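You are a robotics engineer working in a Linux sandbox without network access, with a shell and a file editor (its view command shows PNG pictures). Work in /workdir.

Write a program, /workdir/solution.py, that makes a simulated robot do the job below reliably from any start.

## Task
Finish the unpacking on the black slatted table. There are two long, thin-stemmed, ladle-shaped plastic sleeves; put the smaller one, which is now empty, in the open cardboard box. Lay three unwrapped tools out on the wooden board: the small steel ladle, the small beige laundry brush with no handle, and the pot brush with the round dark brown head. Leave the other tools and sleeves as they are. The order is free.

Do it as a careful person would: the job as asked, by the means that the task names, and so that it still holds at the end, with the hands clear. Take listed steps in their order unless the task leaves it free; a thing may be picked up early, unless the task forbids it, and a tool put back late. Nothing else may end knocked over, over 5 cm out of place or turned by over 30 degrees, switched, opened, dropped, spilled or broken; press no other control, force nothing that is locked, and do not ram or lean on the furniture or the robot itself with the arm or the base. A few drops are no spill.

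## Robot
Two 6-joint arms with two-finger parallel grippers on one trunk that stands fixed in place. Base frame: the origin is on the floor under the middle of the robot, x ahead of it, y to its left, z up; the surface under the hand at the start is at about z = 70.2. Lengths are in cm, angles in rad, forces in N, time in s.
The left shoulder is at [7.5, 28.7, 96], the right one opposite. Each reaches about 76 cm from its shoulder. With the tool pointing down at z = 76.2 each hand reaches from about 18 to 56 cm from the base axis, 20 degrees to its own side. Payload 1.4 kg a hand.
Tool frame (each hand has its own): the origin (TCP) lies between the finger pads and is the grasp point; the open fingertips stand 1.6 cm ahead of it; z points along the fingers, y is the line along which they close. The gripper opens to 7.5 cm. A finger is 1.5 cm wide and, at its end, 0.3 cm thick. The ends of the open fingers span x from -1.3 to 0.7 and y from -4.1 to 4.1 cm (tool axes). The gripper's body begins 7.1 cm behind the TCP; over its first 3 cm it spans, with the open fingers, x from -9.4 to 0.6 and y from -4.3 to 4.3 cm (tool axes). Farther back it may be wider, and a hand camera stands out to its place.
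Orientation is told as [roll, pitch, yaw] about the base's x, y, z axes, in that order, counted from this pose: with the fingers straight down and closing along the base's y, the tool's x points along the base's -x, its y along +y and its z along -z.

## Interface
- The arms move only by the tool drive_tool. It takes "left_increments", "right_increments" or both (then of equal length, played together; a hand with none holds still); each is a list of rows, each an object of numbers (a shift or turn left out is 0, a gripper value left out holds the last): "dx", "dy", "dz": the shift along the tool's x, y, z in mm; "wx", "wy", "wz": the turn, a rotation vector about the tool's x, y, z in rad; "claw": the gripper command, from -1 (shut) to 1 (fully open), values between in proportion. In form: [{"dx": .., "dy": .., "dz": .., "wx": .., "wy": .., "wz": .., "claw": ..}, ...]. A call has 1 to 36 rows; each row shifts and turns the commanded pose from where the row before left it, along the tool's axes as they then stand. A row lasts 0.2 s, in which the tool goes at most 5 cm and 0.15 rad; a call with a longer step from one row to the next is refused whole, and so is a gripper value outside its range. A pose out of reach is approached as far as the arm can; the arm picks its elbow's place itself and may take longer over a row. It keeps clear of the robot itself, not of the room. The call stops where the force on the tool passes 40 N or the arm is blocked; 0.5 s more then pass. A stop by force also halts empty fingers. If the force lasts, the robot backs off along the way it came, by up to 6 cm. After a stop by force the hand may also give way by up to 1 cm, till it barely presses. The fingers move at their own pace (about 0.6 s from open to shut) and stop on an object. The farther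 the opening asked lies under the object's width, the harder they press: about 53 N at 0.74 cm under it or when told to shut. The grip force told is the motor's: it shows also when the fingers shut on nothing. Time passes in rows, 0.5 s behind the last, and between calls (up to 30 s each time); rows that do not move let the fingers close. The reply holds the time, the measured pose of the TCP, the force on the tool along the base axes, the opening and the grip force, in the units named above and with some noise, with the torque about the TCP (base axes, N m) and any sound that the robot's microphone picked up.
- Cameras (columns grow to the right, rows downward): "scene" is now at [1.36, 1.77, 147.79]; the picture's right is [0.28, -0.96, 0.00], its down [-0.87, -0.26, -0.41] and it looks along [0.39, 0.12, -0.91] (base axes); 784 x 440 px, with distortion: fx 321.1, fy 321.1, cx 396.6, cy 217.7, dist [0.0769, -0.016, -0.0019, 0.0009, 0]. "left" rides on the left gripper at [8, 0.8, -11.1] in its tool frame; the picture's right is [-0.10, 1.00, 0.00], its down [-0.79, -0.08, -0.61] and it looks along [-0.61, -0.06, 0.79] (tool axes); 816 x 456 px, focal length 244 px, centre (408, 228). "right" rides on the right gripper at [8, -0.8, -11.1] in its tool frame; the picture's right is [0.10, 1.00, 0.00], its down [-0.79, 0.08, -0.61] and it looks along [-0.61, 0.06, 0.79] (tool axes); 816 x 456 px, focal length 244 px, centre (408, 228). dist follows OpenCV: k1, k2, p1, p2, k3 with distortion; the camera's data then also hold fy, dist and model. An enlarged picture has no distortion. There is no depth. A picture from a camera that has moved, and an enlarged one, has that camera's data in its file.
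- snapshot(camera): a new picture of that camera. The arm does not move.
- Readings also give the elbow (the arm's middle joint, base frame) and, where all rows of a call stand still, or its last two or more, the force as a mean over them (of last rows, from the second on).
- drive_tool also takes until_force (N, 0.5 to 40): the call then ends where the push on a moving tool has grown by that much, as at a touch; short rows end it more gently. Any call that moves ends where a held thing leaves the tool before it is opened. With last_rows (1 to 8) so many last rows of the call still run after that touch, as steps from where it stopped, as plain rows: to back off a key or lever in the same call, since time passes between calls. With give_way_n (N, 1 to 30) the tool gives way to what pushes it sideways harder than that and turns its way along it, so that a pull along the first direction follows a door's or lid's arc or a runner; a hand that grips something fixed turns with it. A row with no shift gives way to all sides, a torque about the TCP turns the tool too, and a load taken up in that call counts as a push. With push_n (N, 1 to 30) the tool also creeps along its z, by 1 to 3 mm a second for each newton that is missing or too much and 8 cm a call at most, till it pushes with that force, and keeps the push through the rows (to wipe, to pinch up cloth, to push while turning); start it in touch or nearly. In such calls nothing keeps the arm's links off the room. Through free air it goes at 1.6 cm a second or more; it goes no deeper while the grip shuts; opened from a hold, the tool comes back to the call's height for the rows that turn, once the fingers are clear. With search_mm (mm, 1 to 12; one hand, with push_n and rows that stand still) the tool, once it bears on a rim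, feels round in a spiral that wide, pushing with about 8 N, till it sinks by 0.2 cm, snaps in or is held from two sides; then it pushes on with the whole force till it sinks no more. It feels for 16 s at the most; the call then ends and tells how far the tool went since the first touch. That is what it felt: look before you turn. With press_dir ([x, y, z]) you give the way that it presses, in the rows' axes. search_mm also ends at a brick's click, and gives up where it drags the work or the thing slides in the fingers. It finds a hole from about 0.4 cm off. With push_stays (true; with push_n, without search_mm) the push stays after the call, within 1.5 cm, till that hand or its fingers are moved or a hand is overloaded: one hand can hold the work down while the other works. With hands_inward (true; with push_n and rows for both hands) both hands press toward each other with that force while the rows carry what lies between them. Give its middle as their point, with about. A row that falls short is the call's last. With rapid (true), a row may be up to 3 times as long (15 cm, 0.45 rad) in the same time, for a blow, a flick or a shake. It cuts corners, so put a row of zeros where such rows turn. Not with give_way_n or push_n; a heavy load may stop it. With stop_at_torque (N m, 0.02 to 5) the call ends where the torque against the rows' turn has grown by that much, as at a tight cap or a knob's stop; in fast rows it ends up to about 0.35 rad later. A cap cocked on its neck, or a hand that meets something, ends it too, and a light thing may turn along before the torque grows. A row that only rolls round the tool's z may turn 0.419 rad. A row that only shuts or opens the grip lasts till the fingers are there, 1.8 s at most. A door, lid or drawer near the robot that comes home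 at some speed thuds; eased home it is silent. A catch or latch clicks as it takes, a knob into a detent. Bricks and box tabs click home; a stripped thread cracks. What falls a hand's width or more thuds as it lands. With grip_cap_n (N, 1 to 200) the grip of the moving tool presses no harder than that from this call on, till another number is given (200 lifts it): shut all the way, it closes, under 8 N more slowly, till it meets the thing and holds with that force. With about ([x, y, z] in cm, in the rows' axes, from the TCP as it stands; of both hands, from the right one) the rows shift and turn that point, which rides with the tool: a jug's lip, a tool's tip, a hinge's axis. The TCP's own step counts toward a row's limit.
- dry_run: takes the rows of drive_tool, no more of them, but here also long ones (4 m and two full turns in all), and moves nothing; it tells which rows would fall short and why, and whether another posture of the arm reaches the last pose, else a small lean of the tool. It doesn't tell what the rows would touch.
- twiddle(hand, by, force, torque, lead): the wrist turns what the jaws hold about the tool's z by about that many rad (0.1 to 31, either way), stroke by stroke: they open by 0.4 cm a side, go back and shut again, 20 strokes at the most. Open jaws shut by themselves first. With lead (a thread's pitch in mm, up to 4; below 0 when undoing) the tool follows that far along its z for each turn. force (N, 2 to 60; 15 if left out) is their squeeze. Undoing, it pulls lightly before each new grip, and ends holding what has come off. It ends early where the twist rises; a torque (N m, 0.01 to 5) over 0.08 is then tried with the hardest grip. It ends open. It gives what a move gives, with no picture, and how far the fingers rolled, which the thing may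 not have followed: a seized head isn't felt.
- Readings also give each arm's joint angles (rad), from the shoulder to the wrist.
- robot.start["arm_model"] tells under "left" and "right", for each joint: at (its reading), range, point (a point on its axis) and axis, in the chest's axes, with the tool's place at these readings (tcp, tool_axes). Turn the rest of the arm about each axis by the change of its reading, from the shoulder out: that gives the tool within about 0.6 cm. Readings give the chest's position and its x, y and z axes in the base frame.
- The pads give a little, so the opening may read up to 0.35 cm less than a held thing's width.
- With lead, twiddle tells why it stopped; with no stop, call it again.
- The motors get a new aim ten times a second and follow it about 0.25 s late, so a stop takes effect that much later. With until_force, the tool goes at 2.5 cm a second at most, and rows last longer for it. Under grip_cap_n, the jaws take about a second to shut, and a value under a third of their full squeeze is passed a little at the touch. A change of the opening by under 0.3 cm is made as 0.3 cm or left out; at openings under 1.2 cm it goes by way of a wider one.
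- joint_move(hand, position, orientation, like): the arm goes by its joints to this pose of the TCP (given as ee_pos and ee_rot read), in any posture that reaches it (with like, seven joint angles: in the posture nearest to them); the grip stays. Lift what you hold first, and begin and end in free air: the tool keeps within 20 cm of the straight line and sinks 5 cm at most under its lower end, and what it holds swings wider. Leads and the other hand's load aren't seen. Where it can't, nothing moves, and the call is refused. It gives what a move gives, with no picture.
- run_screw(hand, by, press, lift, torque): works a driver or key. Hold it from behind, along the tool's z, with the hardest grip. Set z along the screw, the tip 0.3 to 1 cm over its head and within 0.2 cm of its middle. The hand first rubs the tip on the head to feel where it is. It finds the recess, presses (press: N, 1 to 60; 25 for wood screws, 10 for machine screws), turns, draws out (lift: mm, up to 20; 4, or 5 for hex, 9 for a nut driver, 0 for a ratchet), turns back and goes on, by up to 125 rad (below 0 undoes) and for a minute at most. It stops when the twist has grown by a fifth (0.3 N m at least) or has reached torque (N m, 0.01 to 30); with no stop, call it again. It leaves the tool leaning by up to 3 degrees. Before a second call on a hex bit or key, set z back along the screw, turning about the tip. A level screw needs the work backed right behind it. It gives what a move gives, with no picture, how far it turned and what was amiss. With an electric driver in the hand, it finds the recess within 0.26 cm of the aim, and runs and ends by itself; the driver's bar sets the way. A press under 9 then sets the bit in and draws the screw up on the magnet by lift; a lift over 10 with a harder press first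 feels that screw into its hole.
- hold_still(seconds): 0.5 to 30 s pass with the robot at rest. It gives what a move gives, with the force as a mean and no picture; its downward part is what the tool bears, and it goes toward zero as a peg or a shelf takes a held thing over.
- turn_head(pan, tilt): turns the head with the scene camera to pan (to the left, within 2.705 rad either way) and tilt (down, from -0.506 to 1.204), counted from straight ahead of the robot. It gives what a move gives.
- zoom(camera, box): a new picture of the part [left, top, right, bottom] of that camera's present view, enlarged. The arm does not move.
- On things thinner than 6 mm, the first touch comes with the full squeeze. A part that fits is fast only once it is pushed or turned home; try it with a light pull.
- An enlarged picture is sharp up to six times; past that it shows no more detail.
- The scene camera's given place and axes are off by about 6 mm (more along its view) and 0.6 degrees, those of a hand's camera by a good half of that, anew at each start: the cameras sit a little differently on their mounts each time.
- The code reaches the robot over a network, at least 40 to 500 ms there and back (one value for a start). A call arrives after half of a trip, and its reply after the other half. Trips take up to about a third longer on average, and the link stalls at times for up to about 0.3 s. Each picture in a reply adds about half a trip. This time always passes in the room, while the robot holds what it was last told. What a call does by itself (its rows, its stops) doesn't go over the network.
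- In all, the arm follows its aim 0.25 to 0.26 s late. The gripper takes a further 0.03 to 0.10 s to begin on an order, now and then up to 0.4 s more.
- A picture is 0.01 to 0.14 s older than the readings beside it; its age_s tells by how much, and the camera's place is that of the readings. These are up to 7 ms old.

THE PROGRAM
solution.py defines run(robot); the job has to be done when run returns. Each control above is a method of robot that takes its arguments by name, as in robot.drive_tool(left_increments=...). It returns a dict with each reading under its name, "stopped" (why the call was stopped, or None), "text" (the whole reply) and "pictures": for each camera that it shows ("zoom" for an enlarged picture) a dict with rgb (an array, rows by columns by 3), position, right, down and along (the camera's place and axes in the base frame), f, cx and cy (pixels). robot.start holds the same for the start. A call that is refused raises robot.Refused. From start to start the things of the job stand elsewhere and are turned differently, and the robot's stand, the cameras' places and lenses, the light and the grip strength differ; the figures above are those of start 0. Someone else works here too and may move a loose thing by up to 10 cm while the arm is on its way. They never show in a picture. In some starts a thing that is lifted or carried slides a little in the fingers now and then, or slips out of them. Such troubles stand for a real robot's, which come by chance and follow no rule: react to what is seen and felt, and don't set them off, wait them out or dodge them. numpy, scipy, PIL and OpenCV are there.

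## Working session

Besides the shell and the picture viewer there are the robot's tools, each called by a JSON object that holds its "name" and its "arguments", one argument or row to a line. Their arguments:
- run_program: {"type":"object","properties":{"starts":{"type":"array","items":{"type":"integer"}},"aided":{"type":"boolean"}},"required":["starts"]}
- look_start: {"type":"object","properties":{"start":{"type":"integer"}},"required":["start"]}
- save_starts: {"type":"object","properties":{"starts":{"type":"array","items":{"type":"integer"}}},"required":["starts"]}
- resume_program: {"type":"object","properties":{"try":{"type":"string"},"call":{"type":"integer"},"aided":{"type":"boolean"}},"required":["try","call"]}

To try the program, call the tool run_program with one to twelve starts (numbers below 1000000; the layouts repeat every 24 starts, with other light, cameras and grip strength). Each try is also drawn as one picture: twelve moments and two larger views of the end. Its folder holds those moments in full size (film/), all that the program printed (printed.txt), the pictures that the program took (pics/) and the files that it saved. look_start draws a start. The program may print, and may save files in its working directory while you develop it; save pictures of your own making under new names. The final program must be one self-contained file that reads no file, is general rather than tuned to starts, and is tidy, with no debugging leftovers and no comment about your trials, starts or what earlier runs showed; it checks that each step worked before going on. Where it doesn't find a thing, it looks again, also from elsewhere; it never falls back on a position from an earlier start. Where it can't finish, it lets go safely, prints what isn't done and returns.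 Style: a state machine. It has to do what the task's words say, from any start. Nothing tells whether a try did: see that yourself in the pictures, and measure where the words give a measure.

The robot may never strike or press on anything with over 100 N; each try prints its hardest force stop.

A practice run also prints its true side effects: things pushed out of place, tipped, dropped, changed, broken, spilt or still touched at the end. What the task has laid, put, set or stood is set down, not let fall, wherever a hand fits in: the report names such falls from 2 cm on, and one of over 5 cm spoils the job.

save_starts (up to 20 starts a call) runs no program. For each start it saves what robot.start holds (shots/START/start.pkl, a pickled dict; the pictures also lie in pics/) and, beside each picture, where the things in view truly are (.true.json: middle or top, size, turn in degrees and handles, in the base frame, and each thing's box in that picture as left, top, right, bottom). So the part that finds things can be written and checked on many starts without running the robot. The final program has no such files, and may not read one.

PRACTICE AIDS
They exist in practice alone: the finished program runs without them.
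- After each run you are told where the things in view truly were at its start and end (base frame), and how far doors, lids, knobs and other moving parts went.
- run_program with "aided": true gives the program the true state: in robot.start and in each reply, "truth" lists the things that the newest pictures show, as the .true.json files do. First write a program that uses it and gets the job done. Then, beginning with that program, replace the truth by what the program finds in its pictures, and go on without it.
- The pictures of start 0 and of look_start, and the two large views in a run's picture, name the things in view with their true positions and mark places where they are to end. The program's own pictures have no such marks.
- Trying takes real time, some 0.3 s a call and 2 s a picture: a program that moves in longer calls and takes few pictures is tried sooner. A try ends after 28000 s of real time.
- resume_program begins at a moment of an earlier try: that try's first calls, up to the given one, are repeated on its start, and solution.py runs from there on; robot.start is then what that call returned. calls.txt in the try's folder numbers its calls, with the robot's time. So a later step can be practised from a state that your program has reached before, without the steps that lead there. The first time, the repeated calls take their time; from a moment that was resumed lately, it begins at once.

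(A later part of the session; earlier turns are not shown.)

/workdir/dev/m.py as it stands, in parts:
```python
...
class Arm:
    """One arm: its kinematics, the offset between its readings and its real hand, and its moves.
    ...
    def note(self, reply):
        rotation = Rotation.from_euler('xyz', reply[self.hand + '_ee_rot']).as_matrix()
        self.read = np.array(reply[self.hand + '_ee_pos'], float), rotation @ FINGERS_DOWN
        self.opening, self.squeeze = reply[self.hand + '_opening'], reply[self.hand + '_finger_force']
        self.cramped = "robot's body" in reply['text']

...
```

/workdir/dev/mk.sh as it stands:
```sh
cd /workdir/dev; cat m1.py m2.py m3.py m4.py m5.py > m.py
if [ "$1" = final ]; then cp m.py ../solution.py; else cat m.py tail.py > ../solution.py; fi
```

View /workdir/pics/a.png

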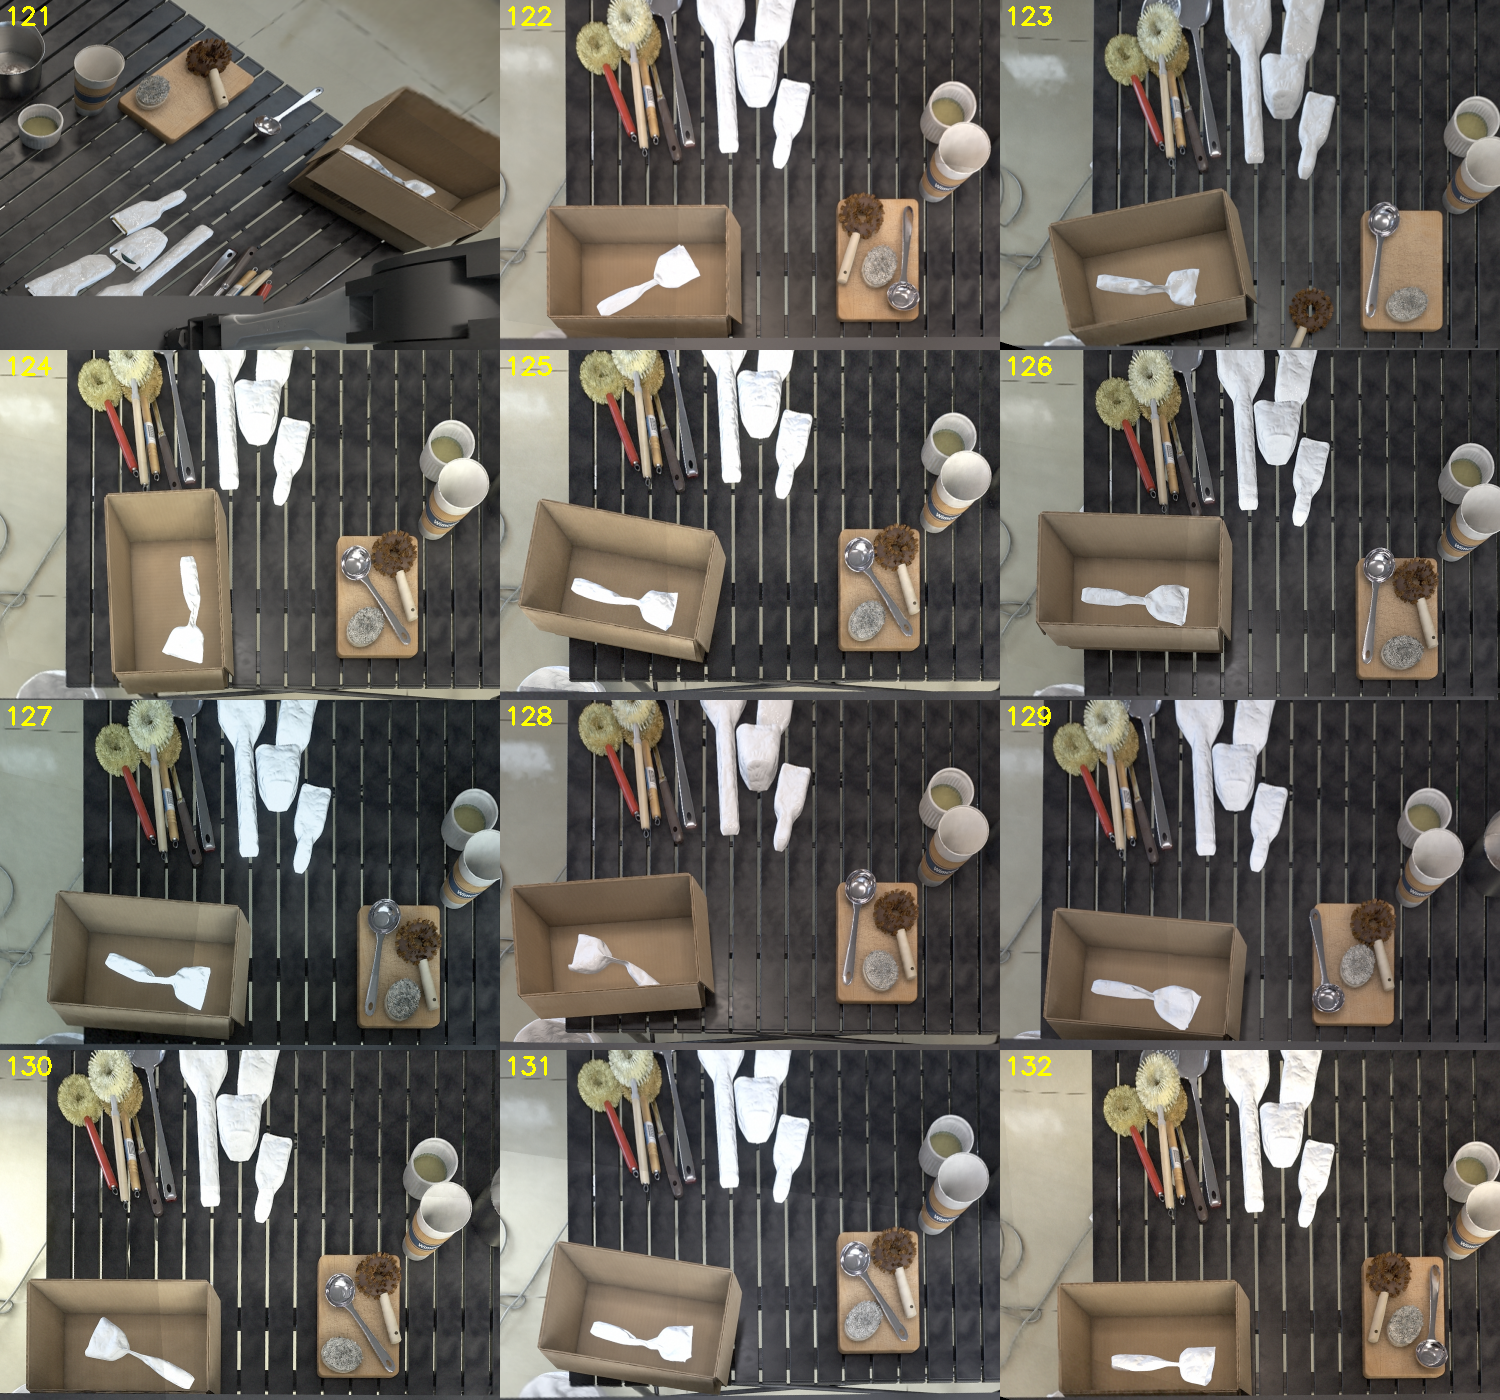

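View /workdir/runs/067_start123/film.png

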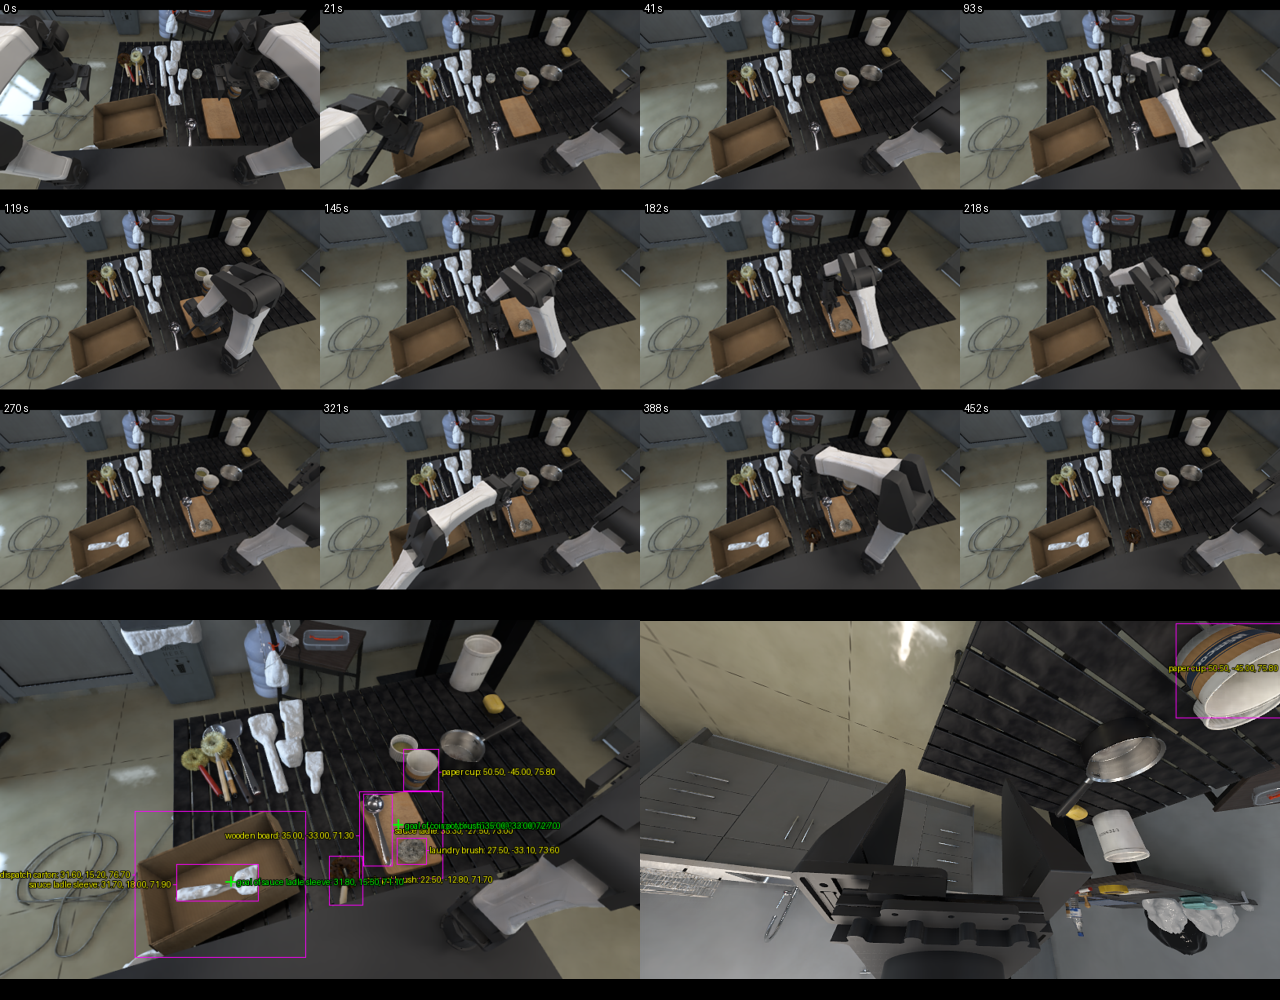

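```bash
cd /workdir; awk '{printf "%s:%s%s ", $1, $2, ($4=="drive_tool"?"":substr($4,1,4))} END{print ""}' runs/067_start123/calls.txt | tr ' ' '\n' | sed -n '118,168p' | tr '\n' ' '; echo; ls runs/067_start123/pics/*.png | xargs -n1 basename | grep -v zoom | tail -32 | tr '\n' ' '; echo; awk '{printf "%s:%s%s ", $1, $2, ($4=="drive_tool"?"":substr($4,1,4))} END{print ""}' runs/067_start121/calls.txt | tr ' ' '\n' | grep -v zoom | tr '\n' ' '; ls runs/067_start121/pics/*.png | xargs -n1 basename | grep -v zoom | tr '\n' ' '
```

```text
118:273.5zoom 119:274.1zoom 120:278.8 121:285.8 122:286.9 123:287.4snap 124:289.9 125:291.1 126:292.2 127:292.6snap 128:294.8 129:295.9 130:297.2 131:297.6snap 132:299.4 133:300.9 134:303.1 135:305.2 136:313.5 137:320.6 138:321.1snap 139:326.9 140:328.5 141:330.2 142:331.6 143:332.7 144:333.8 145:335.4 146:336.7 147:339.1 148:347.2 149:349.4 150:349.8snap 151:350.5zoom 152:351.2zoom 153:351.9zoom 154:352.5zoom 155:356.4 156:361.9 157:363.3 158:363.7snap 159:366.0 160:367.2 161:368.3 162:368.7snap 163:370.5 164:371.6 165:372.8 166:374.6 167:376.8 168:378.1 
019_scene.png 022_scene.png 032_right.png 037_right.png 050_scene.png 053_scene.png 058_scene.png 067_right.png 072_right.png 084_scene.png 092_scene.png 096_scene.png 105_right.png 108_right.png 123_scene.png 128_scene.png 132_right.png 136_scene.png 145_left.png 149_left.png 153_left.png 162_left.png 175_scene.png 183_right.png 188_right.png 202_scene.png 209_right.png 211_right.png 214_right.png 216_right.png 218_right.png 220_right.png 
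1:1.5turn 2:4.8 3:8.4 4:8.5snap 5:16.7turn 6:18.3 7:18.3snap 8:22.4turn 9:23.3 10:30.1 11:30.2snap 12:37.9 13:37.9snap 16:40.1snap 21:71.8 22:78.0 23:78.9 24:79.0snap 25:81.5 26:82.2 27:82.3snap 28:84.0 29:84.7 30:85.5 31:86.7 32:88.0 33:88.8 34:89.5 35:90.3 36:91.1 37:91.8 38:92.6 39:93.4 40:94.1 41:94.9 42:97.0 43:99.2 44:106.2 45:106.3snap 50:137.8 51:142.9 52:143.9 53:143.9snap 54:145.7 55:145.7snap 56:147.1 57:149.0 58:151.2 59:153.4 60:161.2 61:168.6 62:170.4 63:171.5 64:172.5 65:174.5 66:178.3 67:178.3snap 72:209.8 73:216.7 74:217.8 75:217.9snap 76:220.1 77:220.9 78:220.9snap 79:222.1 80:223.1 81:224.6 82:230.6 83:232.8 84:240.7 85:240.7snap 86:244.2 87:248.8 88:249.9 89:250.8 90:250.8snap 91:253.6 92:255.5 93:257.3 94:257.3snap 95:263.0 96:263.1snap 101:291.1 102:292.7 103:292.7snap 104:305.4 105:305.5snap 106:319.6 107:322.3 108:323.1 109:323.1snap 110:324.9 111:325.7 112:325.8snap 113:327.0 114:327.8 115:328.7 116:330.3 117:331.1 118:332.8 119:340.7 120:348.5 121:353.6 122:353.7snap 123:358.5 124:364.0 125:367.6 126:368.7 127:369.9 128:371.0 129:372.2 130:373.2 131:373.9 132:374.9 133:375.9 134:377.8 135:385.6 136:387.8 137:387.9snap 142:400.2 143:407.0 144:407.8 145:407.8snap 146:409.9 147:410.0snap 148:411.4 149:412.1 150:412.9 151:413.6 152:415.2 153:416.0 154:417.6 155:425.5 156:427.8 157:427.9snap 158:430.5 159:431.8 160:432.8 161:433.8 162:435.1 163:436.7 164:436.7snap 165:438.8 166:440.8 167:448.7 168:449.6 169:449.7snap 174:461.1 175:468.7 176:469.6 177:469.7snap 178:471.5 179:471.6snap 180:473.1 181:474.0 182:475.0 183:475.0snap 184:476.4 185:477.2 186:478.2 187:480.3 188:481.9 189:482.9 190:484.6 191:492.5 192:495.2 193:495.3snap 194:495.5snap 195:502.0 196:503.8 197:505.5 198:506.5 199:507.3 200:508.0 201:509.8 202:509.9snap 203:511.6 204:513.6 205:521.7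 206:522.4 207:524.0 208:526.6 209:526.7snap  000_left.png 000_right.png 000_scene.png 005_scene.png 009_scene.png 015_right.png 018_scene.png 021_scene.png 031_right.png 034_right.png 056_scene.png 065_right.png 068_right.png 083_scene.png 092_right.png 095_right.png 104_scene.png 109_scene.png 113_right.png 115_scene.png 123_right.png 125_right.png 130_right.png 133_right.png 144_right.png 161_scene.png 169_right.png 172_right.png 182_scene.png 189_scene.png 194_scene.png 202_right.png 204_right.png 209_right.png 219_right.png 220_scene.png 228_scene.png 235_scene.png 
```

```bash
cd /workdir; sed -n 168,174p runs/067_start123/calls.txt | tr '\n' ';'; cat > dev/exp10.py <<'E'

def run(robot):
    a=Arm(robot,'right')
    def rep(tag,r):
        t=[t for t in r.get('truth') or [] if t['name']=='coir pot brush']
        print(tag,r['time'],r['right_ee_pos'],r['right_ee_rot'],r['right_opening'],r['right_finger_force'],r['stopped'] and r['stopped'][:70],t and (t[0]['centre'],t[0].get('yaw'),t[0].get('tilt')))
    rep('start',robot.start); rep('pic',robot.snapshot(camera='right'))
    for k in range(5):
        d=a.read[1].T@np.array([0,0,12.0])
        r=robot.drive_tool(right_increments=[dict(dx=d[0],dy=d[1],dz=d[2])]*4); a.note(r); rep('up',r)
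        rep('pic',robot.snapshot(camera='right'))
        if r['stopped']: break
E
cat dev/m.py dev/exp10.py > solution.py
```

```text
168 378.1 s drive_tool;169 380.5 s drive_tool;170 386.3 s drive_tool;171 388.2 s hold_still;172 389.5 s drive_tool;173 391.6 s drive_tool;174 396.6 s drive_tool;
```

{"name": "resume_program", "arguments": {
  "try": "067_start123",
  "call": 169,
  "aided": true
}}

```text
start 123: the program crashed; ended at 381 s after 1 calls; force stops 0; side effects: brush coir is still touched; picture: runs/068_start123/film.png
truly, at the start (base frame, cm): sauce ladle sleeve middle [54.9, -8.5, 70.9]; dispatch carton middle [31.6, 15.2, 76.7], turned -78.0 degrees; sauce ladle middle [23.5, -15.7, 70.6], turned -8.0 degrees; wooden board middle [35.0, -33.0, 71.3], turned 0.0 degrees; laundry brush middle [66.5, -25.4, 71.4], turned -26.0 degrees; coir pot brush middle [72.7, 22.1, 74.6], turned 16.0 degrees; paper cup middle [50.5, -45.0, 75.8], turned -90.0 degrees
truly, at the end (base frame, cm): sauce ladle sleeve middle [31.7, 18.0, 71.9]; dispatch carton middle [31.6, 15.2, 76.7], turned -78.0 degrees; sauce ladle middle [36.3, -27.5, 73.0], turned -7.0 degrees; wooden board middle [35.0, -33.0, 71.3], turned 0.0 degrees; laundry brush middle [27.5, -33.1, 73.6], turned -74.0 degrees; coir pot brush middle [38.1, -15.1, 71.8], turned -7.0 degrees; flat brush sleeve middle [62.8, -15.0, 71.0]; paper cup middle [50.5, -45.0, 75.8], turned -90.0 degrees; laundry brush sleeve middle [72.3, -8.9, 71.8]; oil dish middle [63.5, -46.5, 72.5], turned -90.0 degrees
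start 380.5 [33.71, -14.61, 72.65] [0.012, -0.139, -0.08] 1.86 34.2 None ([38.1, -15.1, 71.8], -7.0, 0)
Traceback (most recent call last):
  File "solution.py", line 1719, in run
    rep('start',robot.start); rep('pic',robot.snapshot(camera='right'))
                              ~~~^^^^^^^^^^^^^^^^^^^^^^^^^^^^^^^^^^^^^^
  File "solution.py", line 1718, in rep
    print(tag,r['time'],r['right_ee_pos'],r['right_ee_rot'],r['right_opening'],r['right_finger_force'],r['stopped'] and r['stopped'][:70],t and (t[0]['centre'],t[0].get('yaw'),t[0].get('tilt')))
              ~^^^^^^^^
KeyError: 'time'
```

```bash
cd /workdir; cat > dev/exp10.py <<'E'

def run(robot):
    a=Arm(robot,'right')
    def rep(tag,r):
        t=[t for t in r.get('truth') or [] if t['name']=='coir pot brush']
        print(tag,*[r.get(k) for k in('right_ee_pos','right_ee_rot','right_opening','right_finger_force')],(r.get('stopped') or '')[:70],t and (t[0]['centre'],t[0].get('yaw'),t[0].get('tilt')))
    rep('pic',robot.snapshot(camera='right'))
    for k in range(5):
        d=a.read[1].T@np.array([0,0,12.0])
        r=robot.drive_tool(right_increments=[dict(dx=d[0],dy=d[1],dz=d[2])]*4); a.note(r); rep('up',r)
        rep('pic',robot.snapshot(camera='right'))
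        if r['stopped']: break
E
cat dev/m.py dev/exp10.py > solution.py
```

```text
(no output)
```

{"name": "resume_program", "arguments": {
  "try": "067_start123",
  "call": 169,
  "aided": true
}}

```text
start 123: the program ran to its end; ended at 393 s after 11 calls; force stops 0; side effects: brush coir is still touched; picture: runs/069_start123/film.png
truly, at the start (base frame, cm): sauce ladle sleeve middle [54.9, -8.5, 70.9]; dispatch carton middle [31.6, 15.2, 76.7], turned -78.0 degrees; sauce ladle middle [23.5, -15.7, 70.6], turned -8.0 degrees; wooden board middle [35.0, -33.0, 71.3], turned 0.0 degrees; laundry brush middle [66.5, -25.4, 71.4], turned -26.0 degrees; coir pot brush middle [72.7, 22.1, 74.6], turned 16.0 degrees; paper cup middle [50.5, -45.0, 75.8], turned -90.0 degrees
truly, at the end (base frame, cm): sauce ladle sleeve middle [31.7, 18.0, 71.9]; dispatch carton middle [31.6, 15.2, 76.7], turned -78.0 degrees; sauce ladle middle [36.3, -27.5, 73.0], turned -7.0 degrees; wooden board middle [35.0, -33.0, 71.3], turned 0.0 degrees; laundry brush middle [27.5, -33.1, 73.6], turned -74.0 degrees; coir pot brush middle [37.3, -15.5, 94.8], turned -7.0 degrees; flat brush sleeve middle [62.8, -15.0, 71.0]; paper cup middle [50.5, -45.0, 75.8], turned -90.0 degrees
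pic None None None None  ([38.1, -15.1, 71.8], -7.0, 0)
up [33.17, -14.96, 76.71] [-0.003, -0.113, -0.078] 1.86 33.8  ([37.5, -15.4, 75.7], -7.0, 2)
pic None None None None  ([37.5, -15.4, 75.7], -7.0, 2)
up [33.09, -14.96, 81.35] [-0.003, -0.113, -0.078] 1.86 33.9  ([37.4, -15.4, 80.4], -7.0, 2)
pic None None None None  ([37.4, -15.5, 80.4], -7.0, 2)
up [33.12, -14.98, 86.14] [-0.003, -0.113, -0.077] 1.86 33.7  ([37.4, -15.4, 85.1], -7.0, 2)
pic None None None None  ([37.4, -15.4, 85.1], -7.0, 2)
up [33.09, -15.01, 90.9] [-0.005, -0.112, -0.077] 1.86 33.6  ([37.4, -15.4, 89.9], -7.0, 2)
pic None None None None  ([37.4, -15.4, 89.9], -7.0, 2)
up [32.98, -15.07, 95.74] [-0.005, -0.112, -0.077] 1.86 34.1  ([37.3, -15.5, 94.8], -7.0, 2)
pic None None None None  ([37.3, -15.5, 94.8], -7.0, 2)
```

```bash
cd /workdir/dev && sh mk.sh final && cmp final67.py ../solution.py && echo same && wc -l ../solution.py && cd .. && python3 -c "import solution; print(solution.run)" && ls runs | tail -20
```

```text
same
1712 ../solution.py
<function run at 0x7ff50e4df2e0>
066_start91
066_start92
066_start93
066_start94
066_start95
066_start96
067_start121
067_start122
067_start123
067_start124
067_start125
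067_start126
067_start127
067_start128
067_start129
067_start130
067_start131
067_start132
068_start123
069_start123
```

```bash
cd /workdir && cat dev/m1.py
```

```text
"""Finish the unpacking: the small sleeve goes in the box, three tools go on the board.

A state machine surveys the table, moves one thing, and surveys again until all is in place.
Lengths are in cm and angles in rad, in the robot's base frame. A "frame" is (position, axes).
"""
from collections import Counter, namedtuple
from itertools import islice, product, takewhile

import cv2
import numpy as np
from scipy.ndimage import map_coordinates
from scipy.optimize import least_squares
from scipy.spatial.distance import cdist
from scipy.spatial.transform import Rotation

# ------------------------------------------------------------------ geometry

TABLE = 70.2
BOARD = (12.0, 8.0, 2.2)      # half length, half width, height
BOX = (15.5, 9.5, 13.0)
BOARD_TOP, BOX_FLOOR = TABLE + BOARD[2], TABLE + 0.6
PLATE = (16.0, 42.0, 86.5)    # the plate that carries the arms: front edge, half width, top
CAMERA = (8.0, 0.0, -11.1)    # where a hand's camera sits in its tool frame
UP = np.array([0.0, 0.0, 1.0])
FINGERS_DOWN = np.diag([-1.0, 1.0, -1.0])


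def wrap(angle, period=2 * np.pi):
    return (angle + period / 2) % period - period / 2


def ramp(value, zero, one):
    return np.clip((value - zero) / (one - zero), 0, 1)


def turn(vector):
    return cv2.Rodrigues(np.asarray(vector, float))[0]


def turn_between(axes, goal):
    """The rotation vector, along `axes`, that turns them into `goal`."""
    return Rotation.from_matrix(axes.T @ goal).as_rotvec()


def level(yaw):
    return np.array([np.cos(yaw), np.sin(yaw), 0.0])


def attitude(yaw, pitch):
    return turn([0, 0, yaw]) @ turn([0, -pitch, 0])


def tool_axes(heading, lean):
    """Fingers that close level and lean from straight down toward the heading."""
    return attitude(heading, lean) @ FINGERS_DOWN


def moved(frame, shift):
    return frame[0] + shift, frame[1]


class Pose(namedtuple('Pose', 'x y yaw z pitch roll', defaults=(TABLE, 0.0, 0.0))):
    """Where a thing lies: the middle of its underside and the way its long axis points."""

    @property
    def at(self):
        return np.array([self.x, self.y, self.z])

    @property
    def axes(self):
        return attitude(self.yaw, self.pitch) @ turn([self.roll, 0, 0])

    def outward(self, points):
        return self.at + np.asarray(points) @ self.axes.T

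    def inward(self, points):
        return (np.asarray(points) - self.at) @ self.axes

    def distance(self, other):
        return np.hypot(self.x - other.x, self.y - other.y)

    def is_like(self, other):
        return self.distance(other) < 1.8 and np.linalg.norm(turn_between(self.axes, other.axes)) < 0.22


def ride(frame, old, new):
    """Where a frame gets to if it stays fixed to a thing that goes from one pose to another."""
    return new.outward(old.inward(frame[0])), new.axes @ old.axes.T @ frame[1]


# ------------------------------------------------------------------ the things

def hoop(x, half_width, z, half_height):
    a = np.linspace(0, 2 * np.pi, 12, endpoint=False)
    return np.column_stack([np.full(12, x), half_width * np.cos(a), z + half_height * np.sin(a)])


def oval(x, z, half_length, half_width, rise=0.0):
    a = np.linspace(0, 2 * np.pi, 28, endpoint=False)
    return np.column_stack([x + half_length * np.cos(a), half_width * np.sin(a), z + rise * np.cos(a)])


def oblong(z, half_length, half_width):
    return np.array([[i * half_length, j * half_width, z] for i, j in product((1, -1), repeat=2)])


def part(look, *outlines):
    return look, np.vstack(outlines)


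def row_of_posts(start, end, radius, top):
    count = int(np.hypot(*np.subtract(end, start)) / 1.2) + 2
    return [(x, y, radius, top) for x, y in np.linspace(start, end, count)]


def fence(half_length, half_width, radius, top):
    corners = oblong(0, half_length, half_width)[[0, 1, 3, 2, 0], :2]
    return sum((row_of_posts(a, b, radius, top) for a, b in zip(corners, corners[1:])), [])


# parts: convex pieces, hindmost first, and how each looks; posts: the bulk as upright cylinders (x, y, radius, top);
# period: the turn after which it looks the same; cell: map resolution to search at;
# fill: how strongly its inside shows its look; sure: the least score of a real sighting.
Model = namedtuple('Model', 'parts posts period cell fill sure')
MODELS = {
    'board': Model(
        [part('wood', oblong(0.2, 12, 8), oblong(2.05, 12, 8))],
        fence(11, 7, 1, 2.2) + row_of_posts((-5, 0), (5, 0), 6.5, 2.2),
        np.pi, 0.8, 0.6, 0.55),
    'box': Model(
        [part('wood', oblong(0, 15.3, 9.3), oblong(13, 15.5, 9.5),
              oblong(4.2, 17.4, 9.3), oblong(4.2, 15.3, 11.35))],
        fence(15.3, 9.3, 0.4, 13) + fence(16, 10, 0.5, 10.5) + fence(16.8, 10.8, 0.6, 7),
        np.pi, 0.8, 0.7, 0.55),
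    'cup': Model(
        [part('wood', oval(0, 2.2, 3.4, 3.4), oval(0, 9, 4.2, 4.2)),
         part('pale', oval(0, 9, 4.2, 4.2), oval(0, 11.2, 4.6, 4.6))],
        [(0, 0, 4.5, 11.2)],
        0.1, 0.4, 0.5, 0.47),
    'sleeve': Model(
        [part('white', hoop(-11.4, 3.5, 1, 1), hoop(-6.3, 3.5, 1.5, 1.5), hoop(-3.8, 1.7, 0.9, 0.9)),
         part('white', hoop(-3.8, 1.6, 0.8, 0.8), hoop(11.2, 1.6, 0.7, 0.7))],
        [(-7.7, 0, 3.8, 3.3)] + row_of_posts((-4, 0), (9.7, 0), 1.6, 1.6)
        + [(-10.4, y, 1, 3.3) for y in (-2.6, 2.6)],
        2 * np.pi, 0.4, 0.5, 0.6),
    'ladle': Model(
        [part('rings', oval(7.8, 2.8, 3.05, 3.05, rise=0.65)),
         part('lines', hoop(5, 0.75, 2.2, 0.1), hoop(3, 0.55, 1.9, 0.1)),
         part('lines', hoop(3, 0.55, 1.9, 0.1), hoop(-9.3, 1, 0.3, 0.1), hoop(-10.8, 0.4, 0.15, 0.1))],
        [(7.8, 0, 3.05, 3.2)] + row_of_posts((4, 0), (-3, 0), 0.7, 2.2) + row_of_posts((-4, 0), (-9.9, 0), 1, 1.3),
        2 * np.pi, 0.28, None, 0.42),
    'laundry brush': Model(
        [part('napped', oval(0, 0.2, 4, 3.2), oval(0, 1, 4, 3.2), oval(0, 2.4, 3.8, 3))],
        [(x, 0, 3.15, 2.4) for x in (-0.9, 0.9)],
        np.pi, 0.4, 0.6, 0.65),
    'pot brush': Model(
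        [part('pale', hoop(-8.75, 0.65, 1.6, 0.65), hoop(-8.5, 0.93, 1.6, 0.93), hoop(0.6, 0.88, 1.6, 0.88)),
         part('dark', *(oval(4.6, z, r, r) for z, r in ((0, 3), (0.8, 3.9), (2.3, 3.9), (3, 3))))],
        [(4.7, 0, 4, 3.3)] + row_of_posts((-7.8, 0), (0, 0), 0.95, 2.5),
        2 * np.pi, 0.4, 0.6, 0.45),
}

# How the brushes show from close by; against the light only the laundry brush's bristles do.
GUISES = {
    'laundry brush': ([part('pale', MODELS['laundry brush'].parts[0][1])],
                      [part('grainy', oval(0, 2, 4.3, 3.5), oval(0, 2.5, 4.3, 3.5))]),
    'pot brush': (MODELS['pot brush'].parts,),
}

# places: where along it the fingers may close, best first; height: of the TCP over its underside;
# lead: how far ahead of the TCP they bear on it; skews: by how much they may be off square;
# opening and release: finger gaps to take it and to let it go; force: the squeeze, None for a mere pinch;
# widths: the gaps at which it is held; droop: how far its ends may hang.
Grip = namedtuple('Grip', 'places height lead skews opening release force widths droop')
GRIPS = {
    'laundry brush': Grip((0,), 2.0, 0.8, (0, -0.2, 0.2), 7.5, 7.5, 25, (5.6, 7.1), 1),
    'ladle': Grip((2.2, 0.5), 2.1, 0, (0, -0.25, 0.25), 4.5, 2.7, 30, (0.6, 2.5), 1.5),
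    'sleeve': Grip((-2, -0.8), 2.0, 0, (0,), 4.6, 4.6, None, (0.1, 3.6), 7),
    'pot brush': Grip((-3.5, -4.8, -6.2), 2.2, 0, (0,), 3.4, 2.9, 40, (1.3, 2.5), 13),
}
TOOLS = ('laundry brush', 'ladle', 'pot brush')
PROPPED = dict(z=TABLE + 2.9, pitch=0.3)          # the pot brush with its head on another brush
ON_EDGE = dict(z=TABLE + 3.2, roll=np.pi / 2)     # the laundry brush, as it may land after a fall


def posts_of(name, pose):
    """A thing's bulk in the base frame, as rows of x, y, radius, top."""
    posts = np.array(MODELS[name].posts, float)
    tops = pose.outward(posts[:, [0, 1, 3]])
    return np.column_stack([tops[:, :2], posts[:, 2], tops[:, 2]])


def inset(name, pose, holder, size):
    """How far a thing stays inside the outline of the board or box; below zero it sticks out."""
    posts = posts_of(name, pose)
    inside = np.subtract(size[:2], abs(holder.inward(posts[:, [0, 1, 3]])[:, :2]))
    return (inside.min(1) - posts[:, 2]).min()


def gap(posts, others):
    return (cdist(posts[:, :2], others[:, :2]) - posts[:, 2:3] - others[:, 2]).min()
```

```bash
cd /workdir && cat dev/m2.py
```

```text
# ------------------------------------------------------------------ vision

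OUTLINE_POINTS = 120


def project(picture, points):
    offset = np.asarray(points, float) - picture['position']
    depth = offset @ picture['along']
    depth = np.where(depth > 0.5, depth, np.nan)
    x, y = offset @ picture['right'] / depth, offset @ picture['down'] / depth
    if picture.get('dist') is not None:
        r2 = x * x + y * y
        gain = 1 + picture['dist'][0] * r2 + picture['dist'][1] * r2 * r2
        x, y = x * gain, y * gain
    pixels = [picture['cx'] + picture['f'] * x, picture['cy'] + picture.get('fy', picture['f']) * y]
    return np.nan_to_num(np.stack(pixels, -1), nan=-1e4)


def flatten(eye, points, z):
    """Where the sight lines through the points meet the level z."""
    drop = np.maximum(eye[2] - points[..., 2:], 1)
    return eye[:2] + (points[..., :2] - eye[:2]) * (eye[2] - z) / drop


def reposed(picture, pivot, rotation, shift):
    """The same picture with its camera turned about a pivot and shifted."""
    camera = {key: rotation @ picture[key] for key in ('right', 'down', 'along')}
    return {**picture, **camera, 'position': pivot + rotation @ (picture['position'] - pivot) + shift}


def blotted(picture, points, radius):
    """The same picture with balls about these points marked as not to be looked at."""
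    clear = picture['clear'].copy()
    sizes = picture['f'] * radius / np.linalg.norm(points - picture['position'], axis=1)
    for pixel, size in zip(np.round(project(picture, points)).astype(int).tolist(), sizes):
        cv2.circle(clear, pixel, int(size) + 1, 0, -1)
    return {**picture, 'clear': clear}


def colour_cast(rgb):
    """The camera's tint, from the dark greys that fill most of any view."""
    pixels = rgb[::4, ::4].reshape(-1, 3).astype(np.float32)
    value = pixels.mean(1)
    grey = (value > 15) & (value < 60) & (np.ptp(pixels, axis=1) < 0.35 * value)
    return np.median(pixels[grey] / value[grey, None], 0) if grey.sum() > 50 else np.ones(3, np.float32)


def looks(rgb, grain):
    """How much each pixel looks like each material, from 0 to 1."""
    red, green, blue = np.moveaxis(rgb, -1, 0)
    value = rgb.mean(-1)
    warm = (red - blue) / (red + blue + 6)
    brown = ramp(abs(2 * green - red - blue) / (red + blue + 6), 0.24, 0.14)
    plain = ramp(warm, 0.24, 0.15)
    pale = ramp(np.log(value + 8), np.log(28), np.log(170)) * plain
    return {'wood': ramp(warm, 0.08, 0.26) * brown,
            'dark': ramp(warm, 0.15, 0.33) * brown * ramp(value, 85, 55),
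            'white': ramp(value, 70, 170) * plain,
            'pale': pale,
            'napped': 0.75 * pale * (1 + grain),
            'grainy': grain * plain}


def slope(image, blur):
    """The gradient as complex numbers, about 1 long at a step from 0 to 1."""
    image = cv2.GaussianBlur(image.astype(np.float32), (0, 0), blur)
    return (cv2.Scharr(image, -1, 1, 0) + 1j * cv2.Scharr(image, -1, 0, 1)) * np.float32(blur / 12.8)


def speckle(rgb):
    """How much fine grain, running no one way, there is about each pixel, from 0 to 1."""
    step = slope(np.sqrt(rgb.mean(-1) + 8), 0.7) ** 2
    real, imaginary, energy = (cv2.GaussianBlur(k, (0, 0), 2.2) for k in (step.real, step.imag, abs(step)))
    grain = np.sqrt(np.maximum(energy - np.hypot(real, imaginary), 0))
    return ramp(grain / np.median(grain), 1.5, 3.2)


def fill_hull(image, points, value):
    cv2.fillConvexPoly(image, cv2.convexHull(np.round(points).astype(np.int32)), value)


class Map:
    """Pictures from one viewpoint, laid flat on the level z; columns run along x, rows along y."""

    FAINTEST = {'rings': 0.1, 'lines': 0.035}    # steel has no colour of its own, only edges

    def __init__(self, pictures, low, high, z, cell):
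        self.low, self.z, self.cell, self.eye = np.asarray(low, float), z, cell, pictures[0]['position']
        self.size = tuple(int(n) for n in np.ceil((high - self.low) / cell))
        xs, ys = (self.low[k] + (np.arange(2 * self.size[k]) - 0.5) * cell / 2 for k in (0, 1))
        grid = np.stack(np.broadcast_arrays(xs[None], ys[:, None], z), -1)
        self.fine = np.zeros(grid.shape, np.float32)
        seen, grain = np.zeros(grid.shape[:2], bool), np.zeros(grid.shape[:2], np.float32)
        for picture in pictures:
            pixels = project(picture, grid).astype(np.float32)
            shown = cv2.remap(picture['clear'], pixels, None, cv2.INTER_LINEAR) == 255
            self.fine[shown] = cv2.remap(picture['rgb'], pixels, None, cv2.INTER_LINEAR)[shown] / picture['cast']
            grain[shown] = cv2.remap(picture['grain'], pixels, None, cv2.INTER_LINEAR)[shown]
            seen |= shown
        if self.eye[2] > PLATE[2]:
            seen &= (abs(flatten(self.eye, grid, PLATE[2])) > np.add(PLATE[:2], 0.5)).any(-1)
        self.seen = cv2.erode(seen[::2, ::2].astype(np.float32), np.ones((3, 3)))
        self.rgb = self.shrink(self.fine)
        self.looks = looks(self.rgb, self.shrink(grain))

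    def shrink(self, image):
        return cv2.resize(image, self.size, interpolation=cv2.INTER_AREA)

    def cells(self, points):
        return (flatten(self.eye, points, self.z) - self.low) / self.cell

    def edges(self, look, blur):
        """Edge directions at even strength; doubled in angle where either side may be the brighter."""
        if look in self.looks:
            step = slope(self.looks[look], blur)
            return step * self.seen / np.hypot(abs(step), 0.12)
        step = slope(np.log(self.fine.max(-1) + 12), 0.6) ** 2
        real, imaginary, energy = (cv2.GaussianBlur(self.shrink(k), (0, 0), 0.6 * blur)
                                   for k in (step.real, step.imag, abs(step)))
        return (real + 1j * imaginary) * self.seen / (energy + self.FAINTEST[look] ** 2)

    def sheen(self, bright):
        """Glare on the table: steeply viewed grey cells that the largest dark stretch fades into."""
        value = np.log(cv2.medianBlur(self.rgb.max(-1), 5) + 10)
        smooth = cv2.morphologyEx(value, cv2.MORPH_GRADIENT, np.ones((3, 3))) < 0.25
        offsets = np.moveaxis(np.indices(value.shape)[::-1], 0, -1) * self.cell + self.low - self.eye[:2]
        steep = np.linalg.norm(offsets, axis=-1) < 0.6 * (self.eye[2] - self.z)
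        smooth &= steep & (self.seen > 0) & (self.looks['wood'] < 0.2)
        patches = cv2.connectedComponents(np.uint8(smooth), connectivity=4)[1]
        return patches == np.bincount(patches[smooth & ~bright], minlength=1).argmax()

    def stencils(self, name, pose):
        """The thing's silhouette for each of its looks, and the cell in them that marks its place."""
        outlines = [(look, self.cells(pose.outward(points))) for look, points in MODELS[name].parts]
        origin = np.round((pose.at[:2] - self.low) / self.cell)
        every = np.vstack([outline for _, outline in outlines] + [origin])
        corner = np.floor(every.min(0)) - 5
        size = tuple(int(n) for n in np.ceil(every.max(0)) + 5 - corner)
        masks = {look: np.zeros((4 * size[1], 4 * size[0]), np.float32) for look, _ in outlines}
        for (look, outline), other in product(outlines, masks):
            fill_hull(masks[other], (outline - corner) * 4 + 1.5, float(other == look))
        masks = {look: cv2.resize(mask, size, interpolation=cv2.INTER_AREA) for look, mask in masks.items()}
        return masks, tuple(int(n) for n in origin - corner)

    def likeness(self, name, pose, edges, blur):
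        """How well the silhouette fits with the thing shifted to each cell, from 0 to 1."""
        masks, anchor = self.stencils(name, pose)

        def overlap(image, stencil):
            return cv2.filter2D(image, -1, stencil, anchor=anchor, borderType=cv2.BORDER_CONSTANT)

        score = 1
        for look, mask in masks.items():
            if look == 'rings':
                mask = ramp(cv2.distanceTransform(np.uint8(mask > 0.3), cv2.DIST_L2, 5) * self.cell, 0, 1.3)
            rim = slope(mask, blur)
            length = abs(rim)
            if look in self.looks:
                shown = np.maximum(overlap(self.seen, mask), 0.5 * mask.sum())
                score = score * ramp(overlap(self.looks[look] * self.seen, mask) / shown, 0, MODELS[name].fill)
            else:
                rim = rim * rim / (length + 1e-6)
            fit = overlap(edges[look].real, rim.real) + overlap(edges[look].imag, rim.imag)
            shown = np.maximum(overlap(self.seen, length), (0.45 if look == 'lines' else 0.7) * length.sum())
            score = score * np.maximum(fit, 0) / shown
        return score ** (1 / len(masks))

    def match(self, name, guess, yaws, reach, count=1, blur=1.0):
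        """The best fitting poses within reach of a guess, as (score, pose)."""
        edges = {look: self.edges(look, blur) for look, _ in MODELS[name].parts}
        scores = np.array([self.likeness(name, guess._replace(yaw=yaw), edges, blur) for yaw in yaws])
        origin = np.round((guess.at[:2] - self.low) / self.cell)
        dy, dx = (np.indices(scores.shape[1:]) - origin[::-1, None, None]) * self.cell
        best = np.where(np.hypot(dx, dy) <= reach, scores.max(0), -1)
        found = []
        for _ in range(count):
            k = np.unravel_index(best.argmax(), best.shape)
            yaw = wrap(yaws[scores[:, k[0], k[1]].argmax()])
            found.append((float(best[k]), guess._replace(x=guess.x + dx[k], y=guess.y + dy[k], yaw=yaw)))
            best[np.hypot(dx - dx[k], dy - dy[k]) < 4] = -1
        return found


def corners_of(name):
    return np.vstack([points for _, points in MODELS[name].parts])


def map_around(pictures, name, pose, margin, cell):
    points = pose.outward(corners_of(name))
    z = points[:, 2].mean()
    outline = np.vstack([flatten(pictures[0]['position'], points, z), pose.at[:2]])
    low, high = np.maximum(outline.min(0), pose.at[:2] - 35), np.minimum(outline.max(0), pose.at[:2] + 35)
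    return Map(pictures, low - margin, high + margin, z, cell)


def refine(pictures, name, pose):
    """The best fit close to a pose, as (score, pose)."""
    scale = 1.5 if name in ('board', 'box') else 1
    spread = {'laundry brush': 3, 'cup': 0}.get(name, 1)
    for cell, reach, blur, turns in ((0.25, 2.5, 1, range(-12, 13, 3)), (0.1, 0.6, 1.5, range(-3, 4))):
        view = map_around(pictures, name, pose, reach + 3, cell * scale)
        yaws = np.unique(pose.yaw + np.radians(turns) * spread)
        score, pose = view.match(name, pose, yaws, reach, blur=blur)[0]
    return score, pose


def hunt(pictures, name, guess, reach):
    """The likeliest poses, turned any way, within reach of a guess."""
    model = MODELS[name]
    view = map_around(pictures, name, guess, reach + 8, model.cell)
    yaws = np.arange(0, model.period, 0.35 if name == 'laundry brush' else 0.105)
    return [pose for _, pose in view.match(name, guess, yaws, reach, count=4)]


def shows_in_box(pictures, box):
    """Whether white shows in the box's mouth: the soft sleeve, however it has folded."""
    sight = pictures[0]['position'] - box.outward([0, 0, BOX[2]])
    doubt = 0.3 + pictures[0]['sway'] * sight @ sight / max(sight[2], 0.1)
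    if doubt > 5:
        return False
    rim = box.outward(oblong(BOX[2], BOX[0] - doubt, BOX[1] - doubt))
    view = Map(pictures, rim[:, :2].min(0), rim[:, :2].max(0), rim[0, 2], 0.3)
    mouth = np.zeros_like(view.seen)
    fill_hull(mouth, view.cells(rim), 1.0)
    colours = view.rgb[view.seen * mouth > 0]
    if not len(colours):
        return False
    (red, _, blue), value = colours.T, colours.mean(1)
    white = (red - blue < 0.08 * (red + blue + 6)) & (value > 1.3 * np.median(value))
    return white.sum() * view.cell ** 2 > 8


def sample(image, pixels):
    return map_coordinates(image, [pixels[..., 1], pixels[..., 0]], order=1)


def warmth(picture):
    red, _, blue = np.moveaxis(cv2.GaussianBlur(picture['rgb'] / picture['cast'], (0, 0), 0.7), -1, 0)
    return 3.7 * (red - blue) / (red + blue + 60)


def outline_edges(picture, parts, pose, search):
    """Points on a thing's outline (in its own frame), the pixels within `search` of each where it
    really ends, and the outline's normals there."""
    found = []
    for look, corners in parts:
        outline = project(picture, pose.outward(corners)).astype(np.float32)
        order = cv2.convexHull(outline, returnPoints=False)[:, 0]
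        order = np.r_[order, order[0]]
        along = np.r_[0, np.cumsum(np.linalg.norm(np.diff(outline[order], axis=0), axis=1))]
        even = np.linspace(0, along[-1], OUTLINE_POINTS, endpoint=False)
        points = np.column_stack([np.interp(even, along, column) for column in corners[order].T])
        pixels = project(picture, pose.outward(points))
        normals = (np.roll(pixels, -1, 0) - np.roll(pixels, 1, 0)) @ [[0, -1], [1, 0]]
        normals /= np.linalg.norm(normals, axis=1, keepdims=True) + 1e-9
        lines = pixels[:, None] + np.arange(-search, search + 0.1, 0.25)[:, None] * normals[:, None]
        image = warmth(picture) if look == 'wood' else cv2.GaussianBlur(
            looks(cv2.blur(picture['rgb'] / picture['cast'], (3, 3)), picture['grain'])[look], (0, 0), 0.8)
        fall = -np.gradient(sample(image, lines), axis=1)
        good = sample(picture['clear'], lines).all(1) & (fall.max(1) > 0.02)
        found.append((points[good], lines[np.arange(len(lines)), fall.argmax(1)][good], normals[good]))
    return [np.vstack(column) for column in zip(*found)]


def edge_offsets(picture, pose, edges):
    points, pixels, normals = edges
    return ((project(picture, pose.outward(points)) - pixels) * normals).sum(1)


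def edge_misfits(picture, pose, edges, search):
    """How far the outline lies from the edges found, with strays counting for little."""
    off = edge_offsets(picture, pose, edges)
    return np.sign(off) * search / 12 * np.sqrt(np.log1p((4 * off / search) ** 2))


def fit_in_space(picture, name, guess, play):
    """Fit a thing's place, and within some play its height and tilt, to one picture from close by."""
    spread = np.array([2, 2, 0.1, play, play / 13])

    def misfits(values):
        return np.r_[edge_misfits(picture, Pose(*values), edges, search), (values - guess[:5]) / spread]

    best = 0.45, None
    for aside, parts in product((0, -1.5, 1.5, -3, 3), GUISES[name]):
        pose = Pose(*guess.outward([0, aside, 0])[:2], *guess[2:])
        for search in (24, 16, 16, 10, 10, 6, 4):
            edges = outline_edges(picture, parts, pose, search)
            pose = Pose(*least_squares(misfits, pose[:5], x_scale=spread).x)
        met = abs(edge_offsets(picture, pose, outline_edges(picture, parts, pose, 8))) < 3
        best = max(best, (met.sum() / OUTLINE_POINTS / len(parts), pose), key=lambda fit: fit[0])
        if best[0] > 0.7 or best[1] and parts is GUISES[name][-1]:
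            break
    return best[1]


def swing_of_pot_brush(picture, pose, place):
    """By what angle the brush has swung down about the fingers, and where along it they now hold it."""
    red, _, blue = np.moveaxis(cv2.blur(picture['rgb'] / picture['cast'], (5, 5)), -1, 0)
    coir = ((ramp((red - blue) / (red + blue + 6), 0.24, 0.36) - 0.35) * (picture['clear'] > 0))[::2, ::2]
    pivot, head = pose.outward([place, 0, 1.6]), MODELS['pot brush'].parts[1][1]

    def fit(option):
        angle, held_at = option
        mask = np.zeros(coir.shape, np.float32)
        points = pivot + (head - [held_at, 0, 1.6]) @ attitude(pose.yaw, pose.pitch - angle).T
        fill_hull(mask, project(picture, points) / 2, 1.0)
        return (mask * coir).sum()

    best = max(product(np.arange(0.6, 2.6, 0.07), np.arange(place, -8.6, -0.6)), key=fit)
    return best if fit(best) > 300 else (0.0, place)


def midway_of_fingers(picture, frame, opening):
    """How far to the side the middle between the fingertips shows against wood; 0 if it doesn't."""
    ys = np.arange(0, opening / 2 + 1, 0.02)
    ends = []
    for side in (1, -1):
        line = frame[0] + np.column_stack([0 * ys - 0.6, side * ys, 0 * ys + 1.6]) @ frame[1].T
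        profile = sample(warmth(picture), project(picture, line))
        wood = np.median(profile[ys < opening / 2 - 0.8])
        ends.append(ys[np.argmax(profile < wood / 2)] if wood > 0.2 else 0)
    return (ends[0] - ends[1]) / 2 if abs(sum(ends) - opening) < 0.8 else 0.0
```

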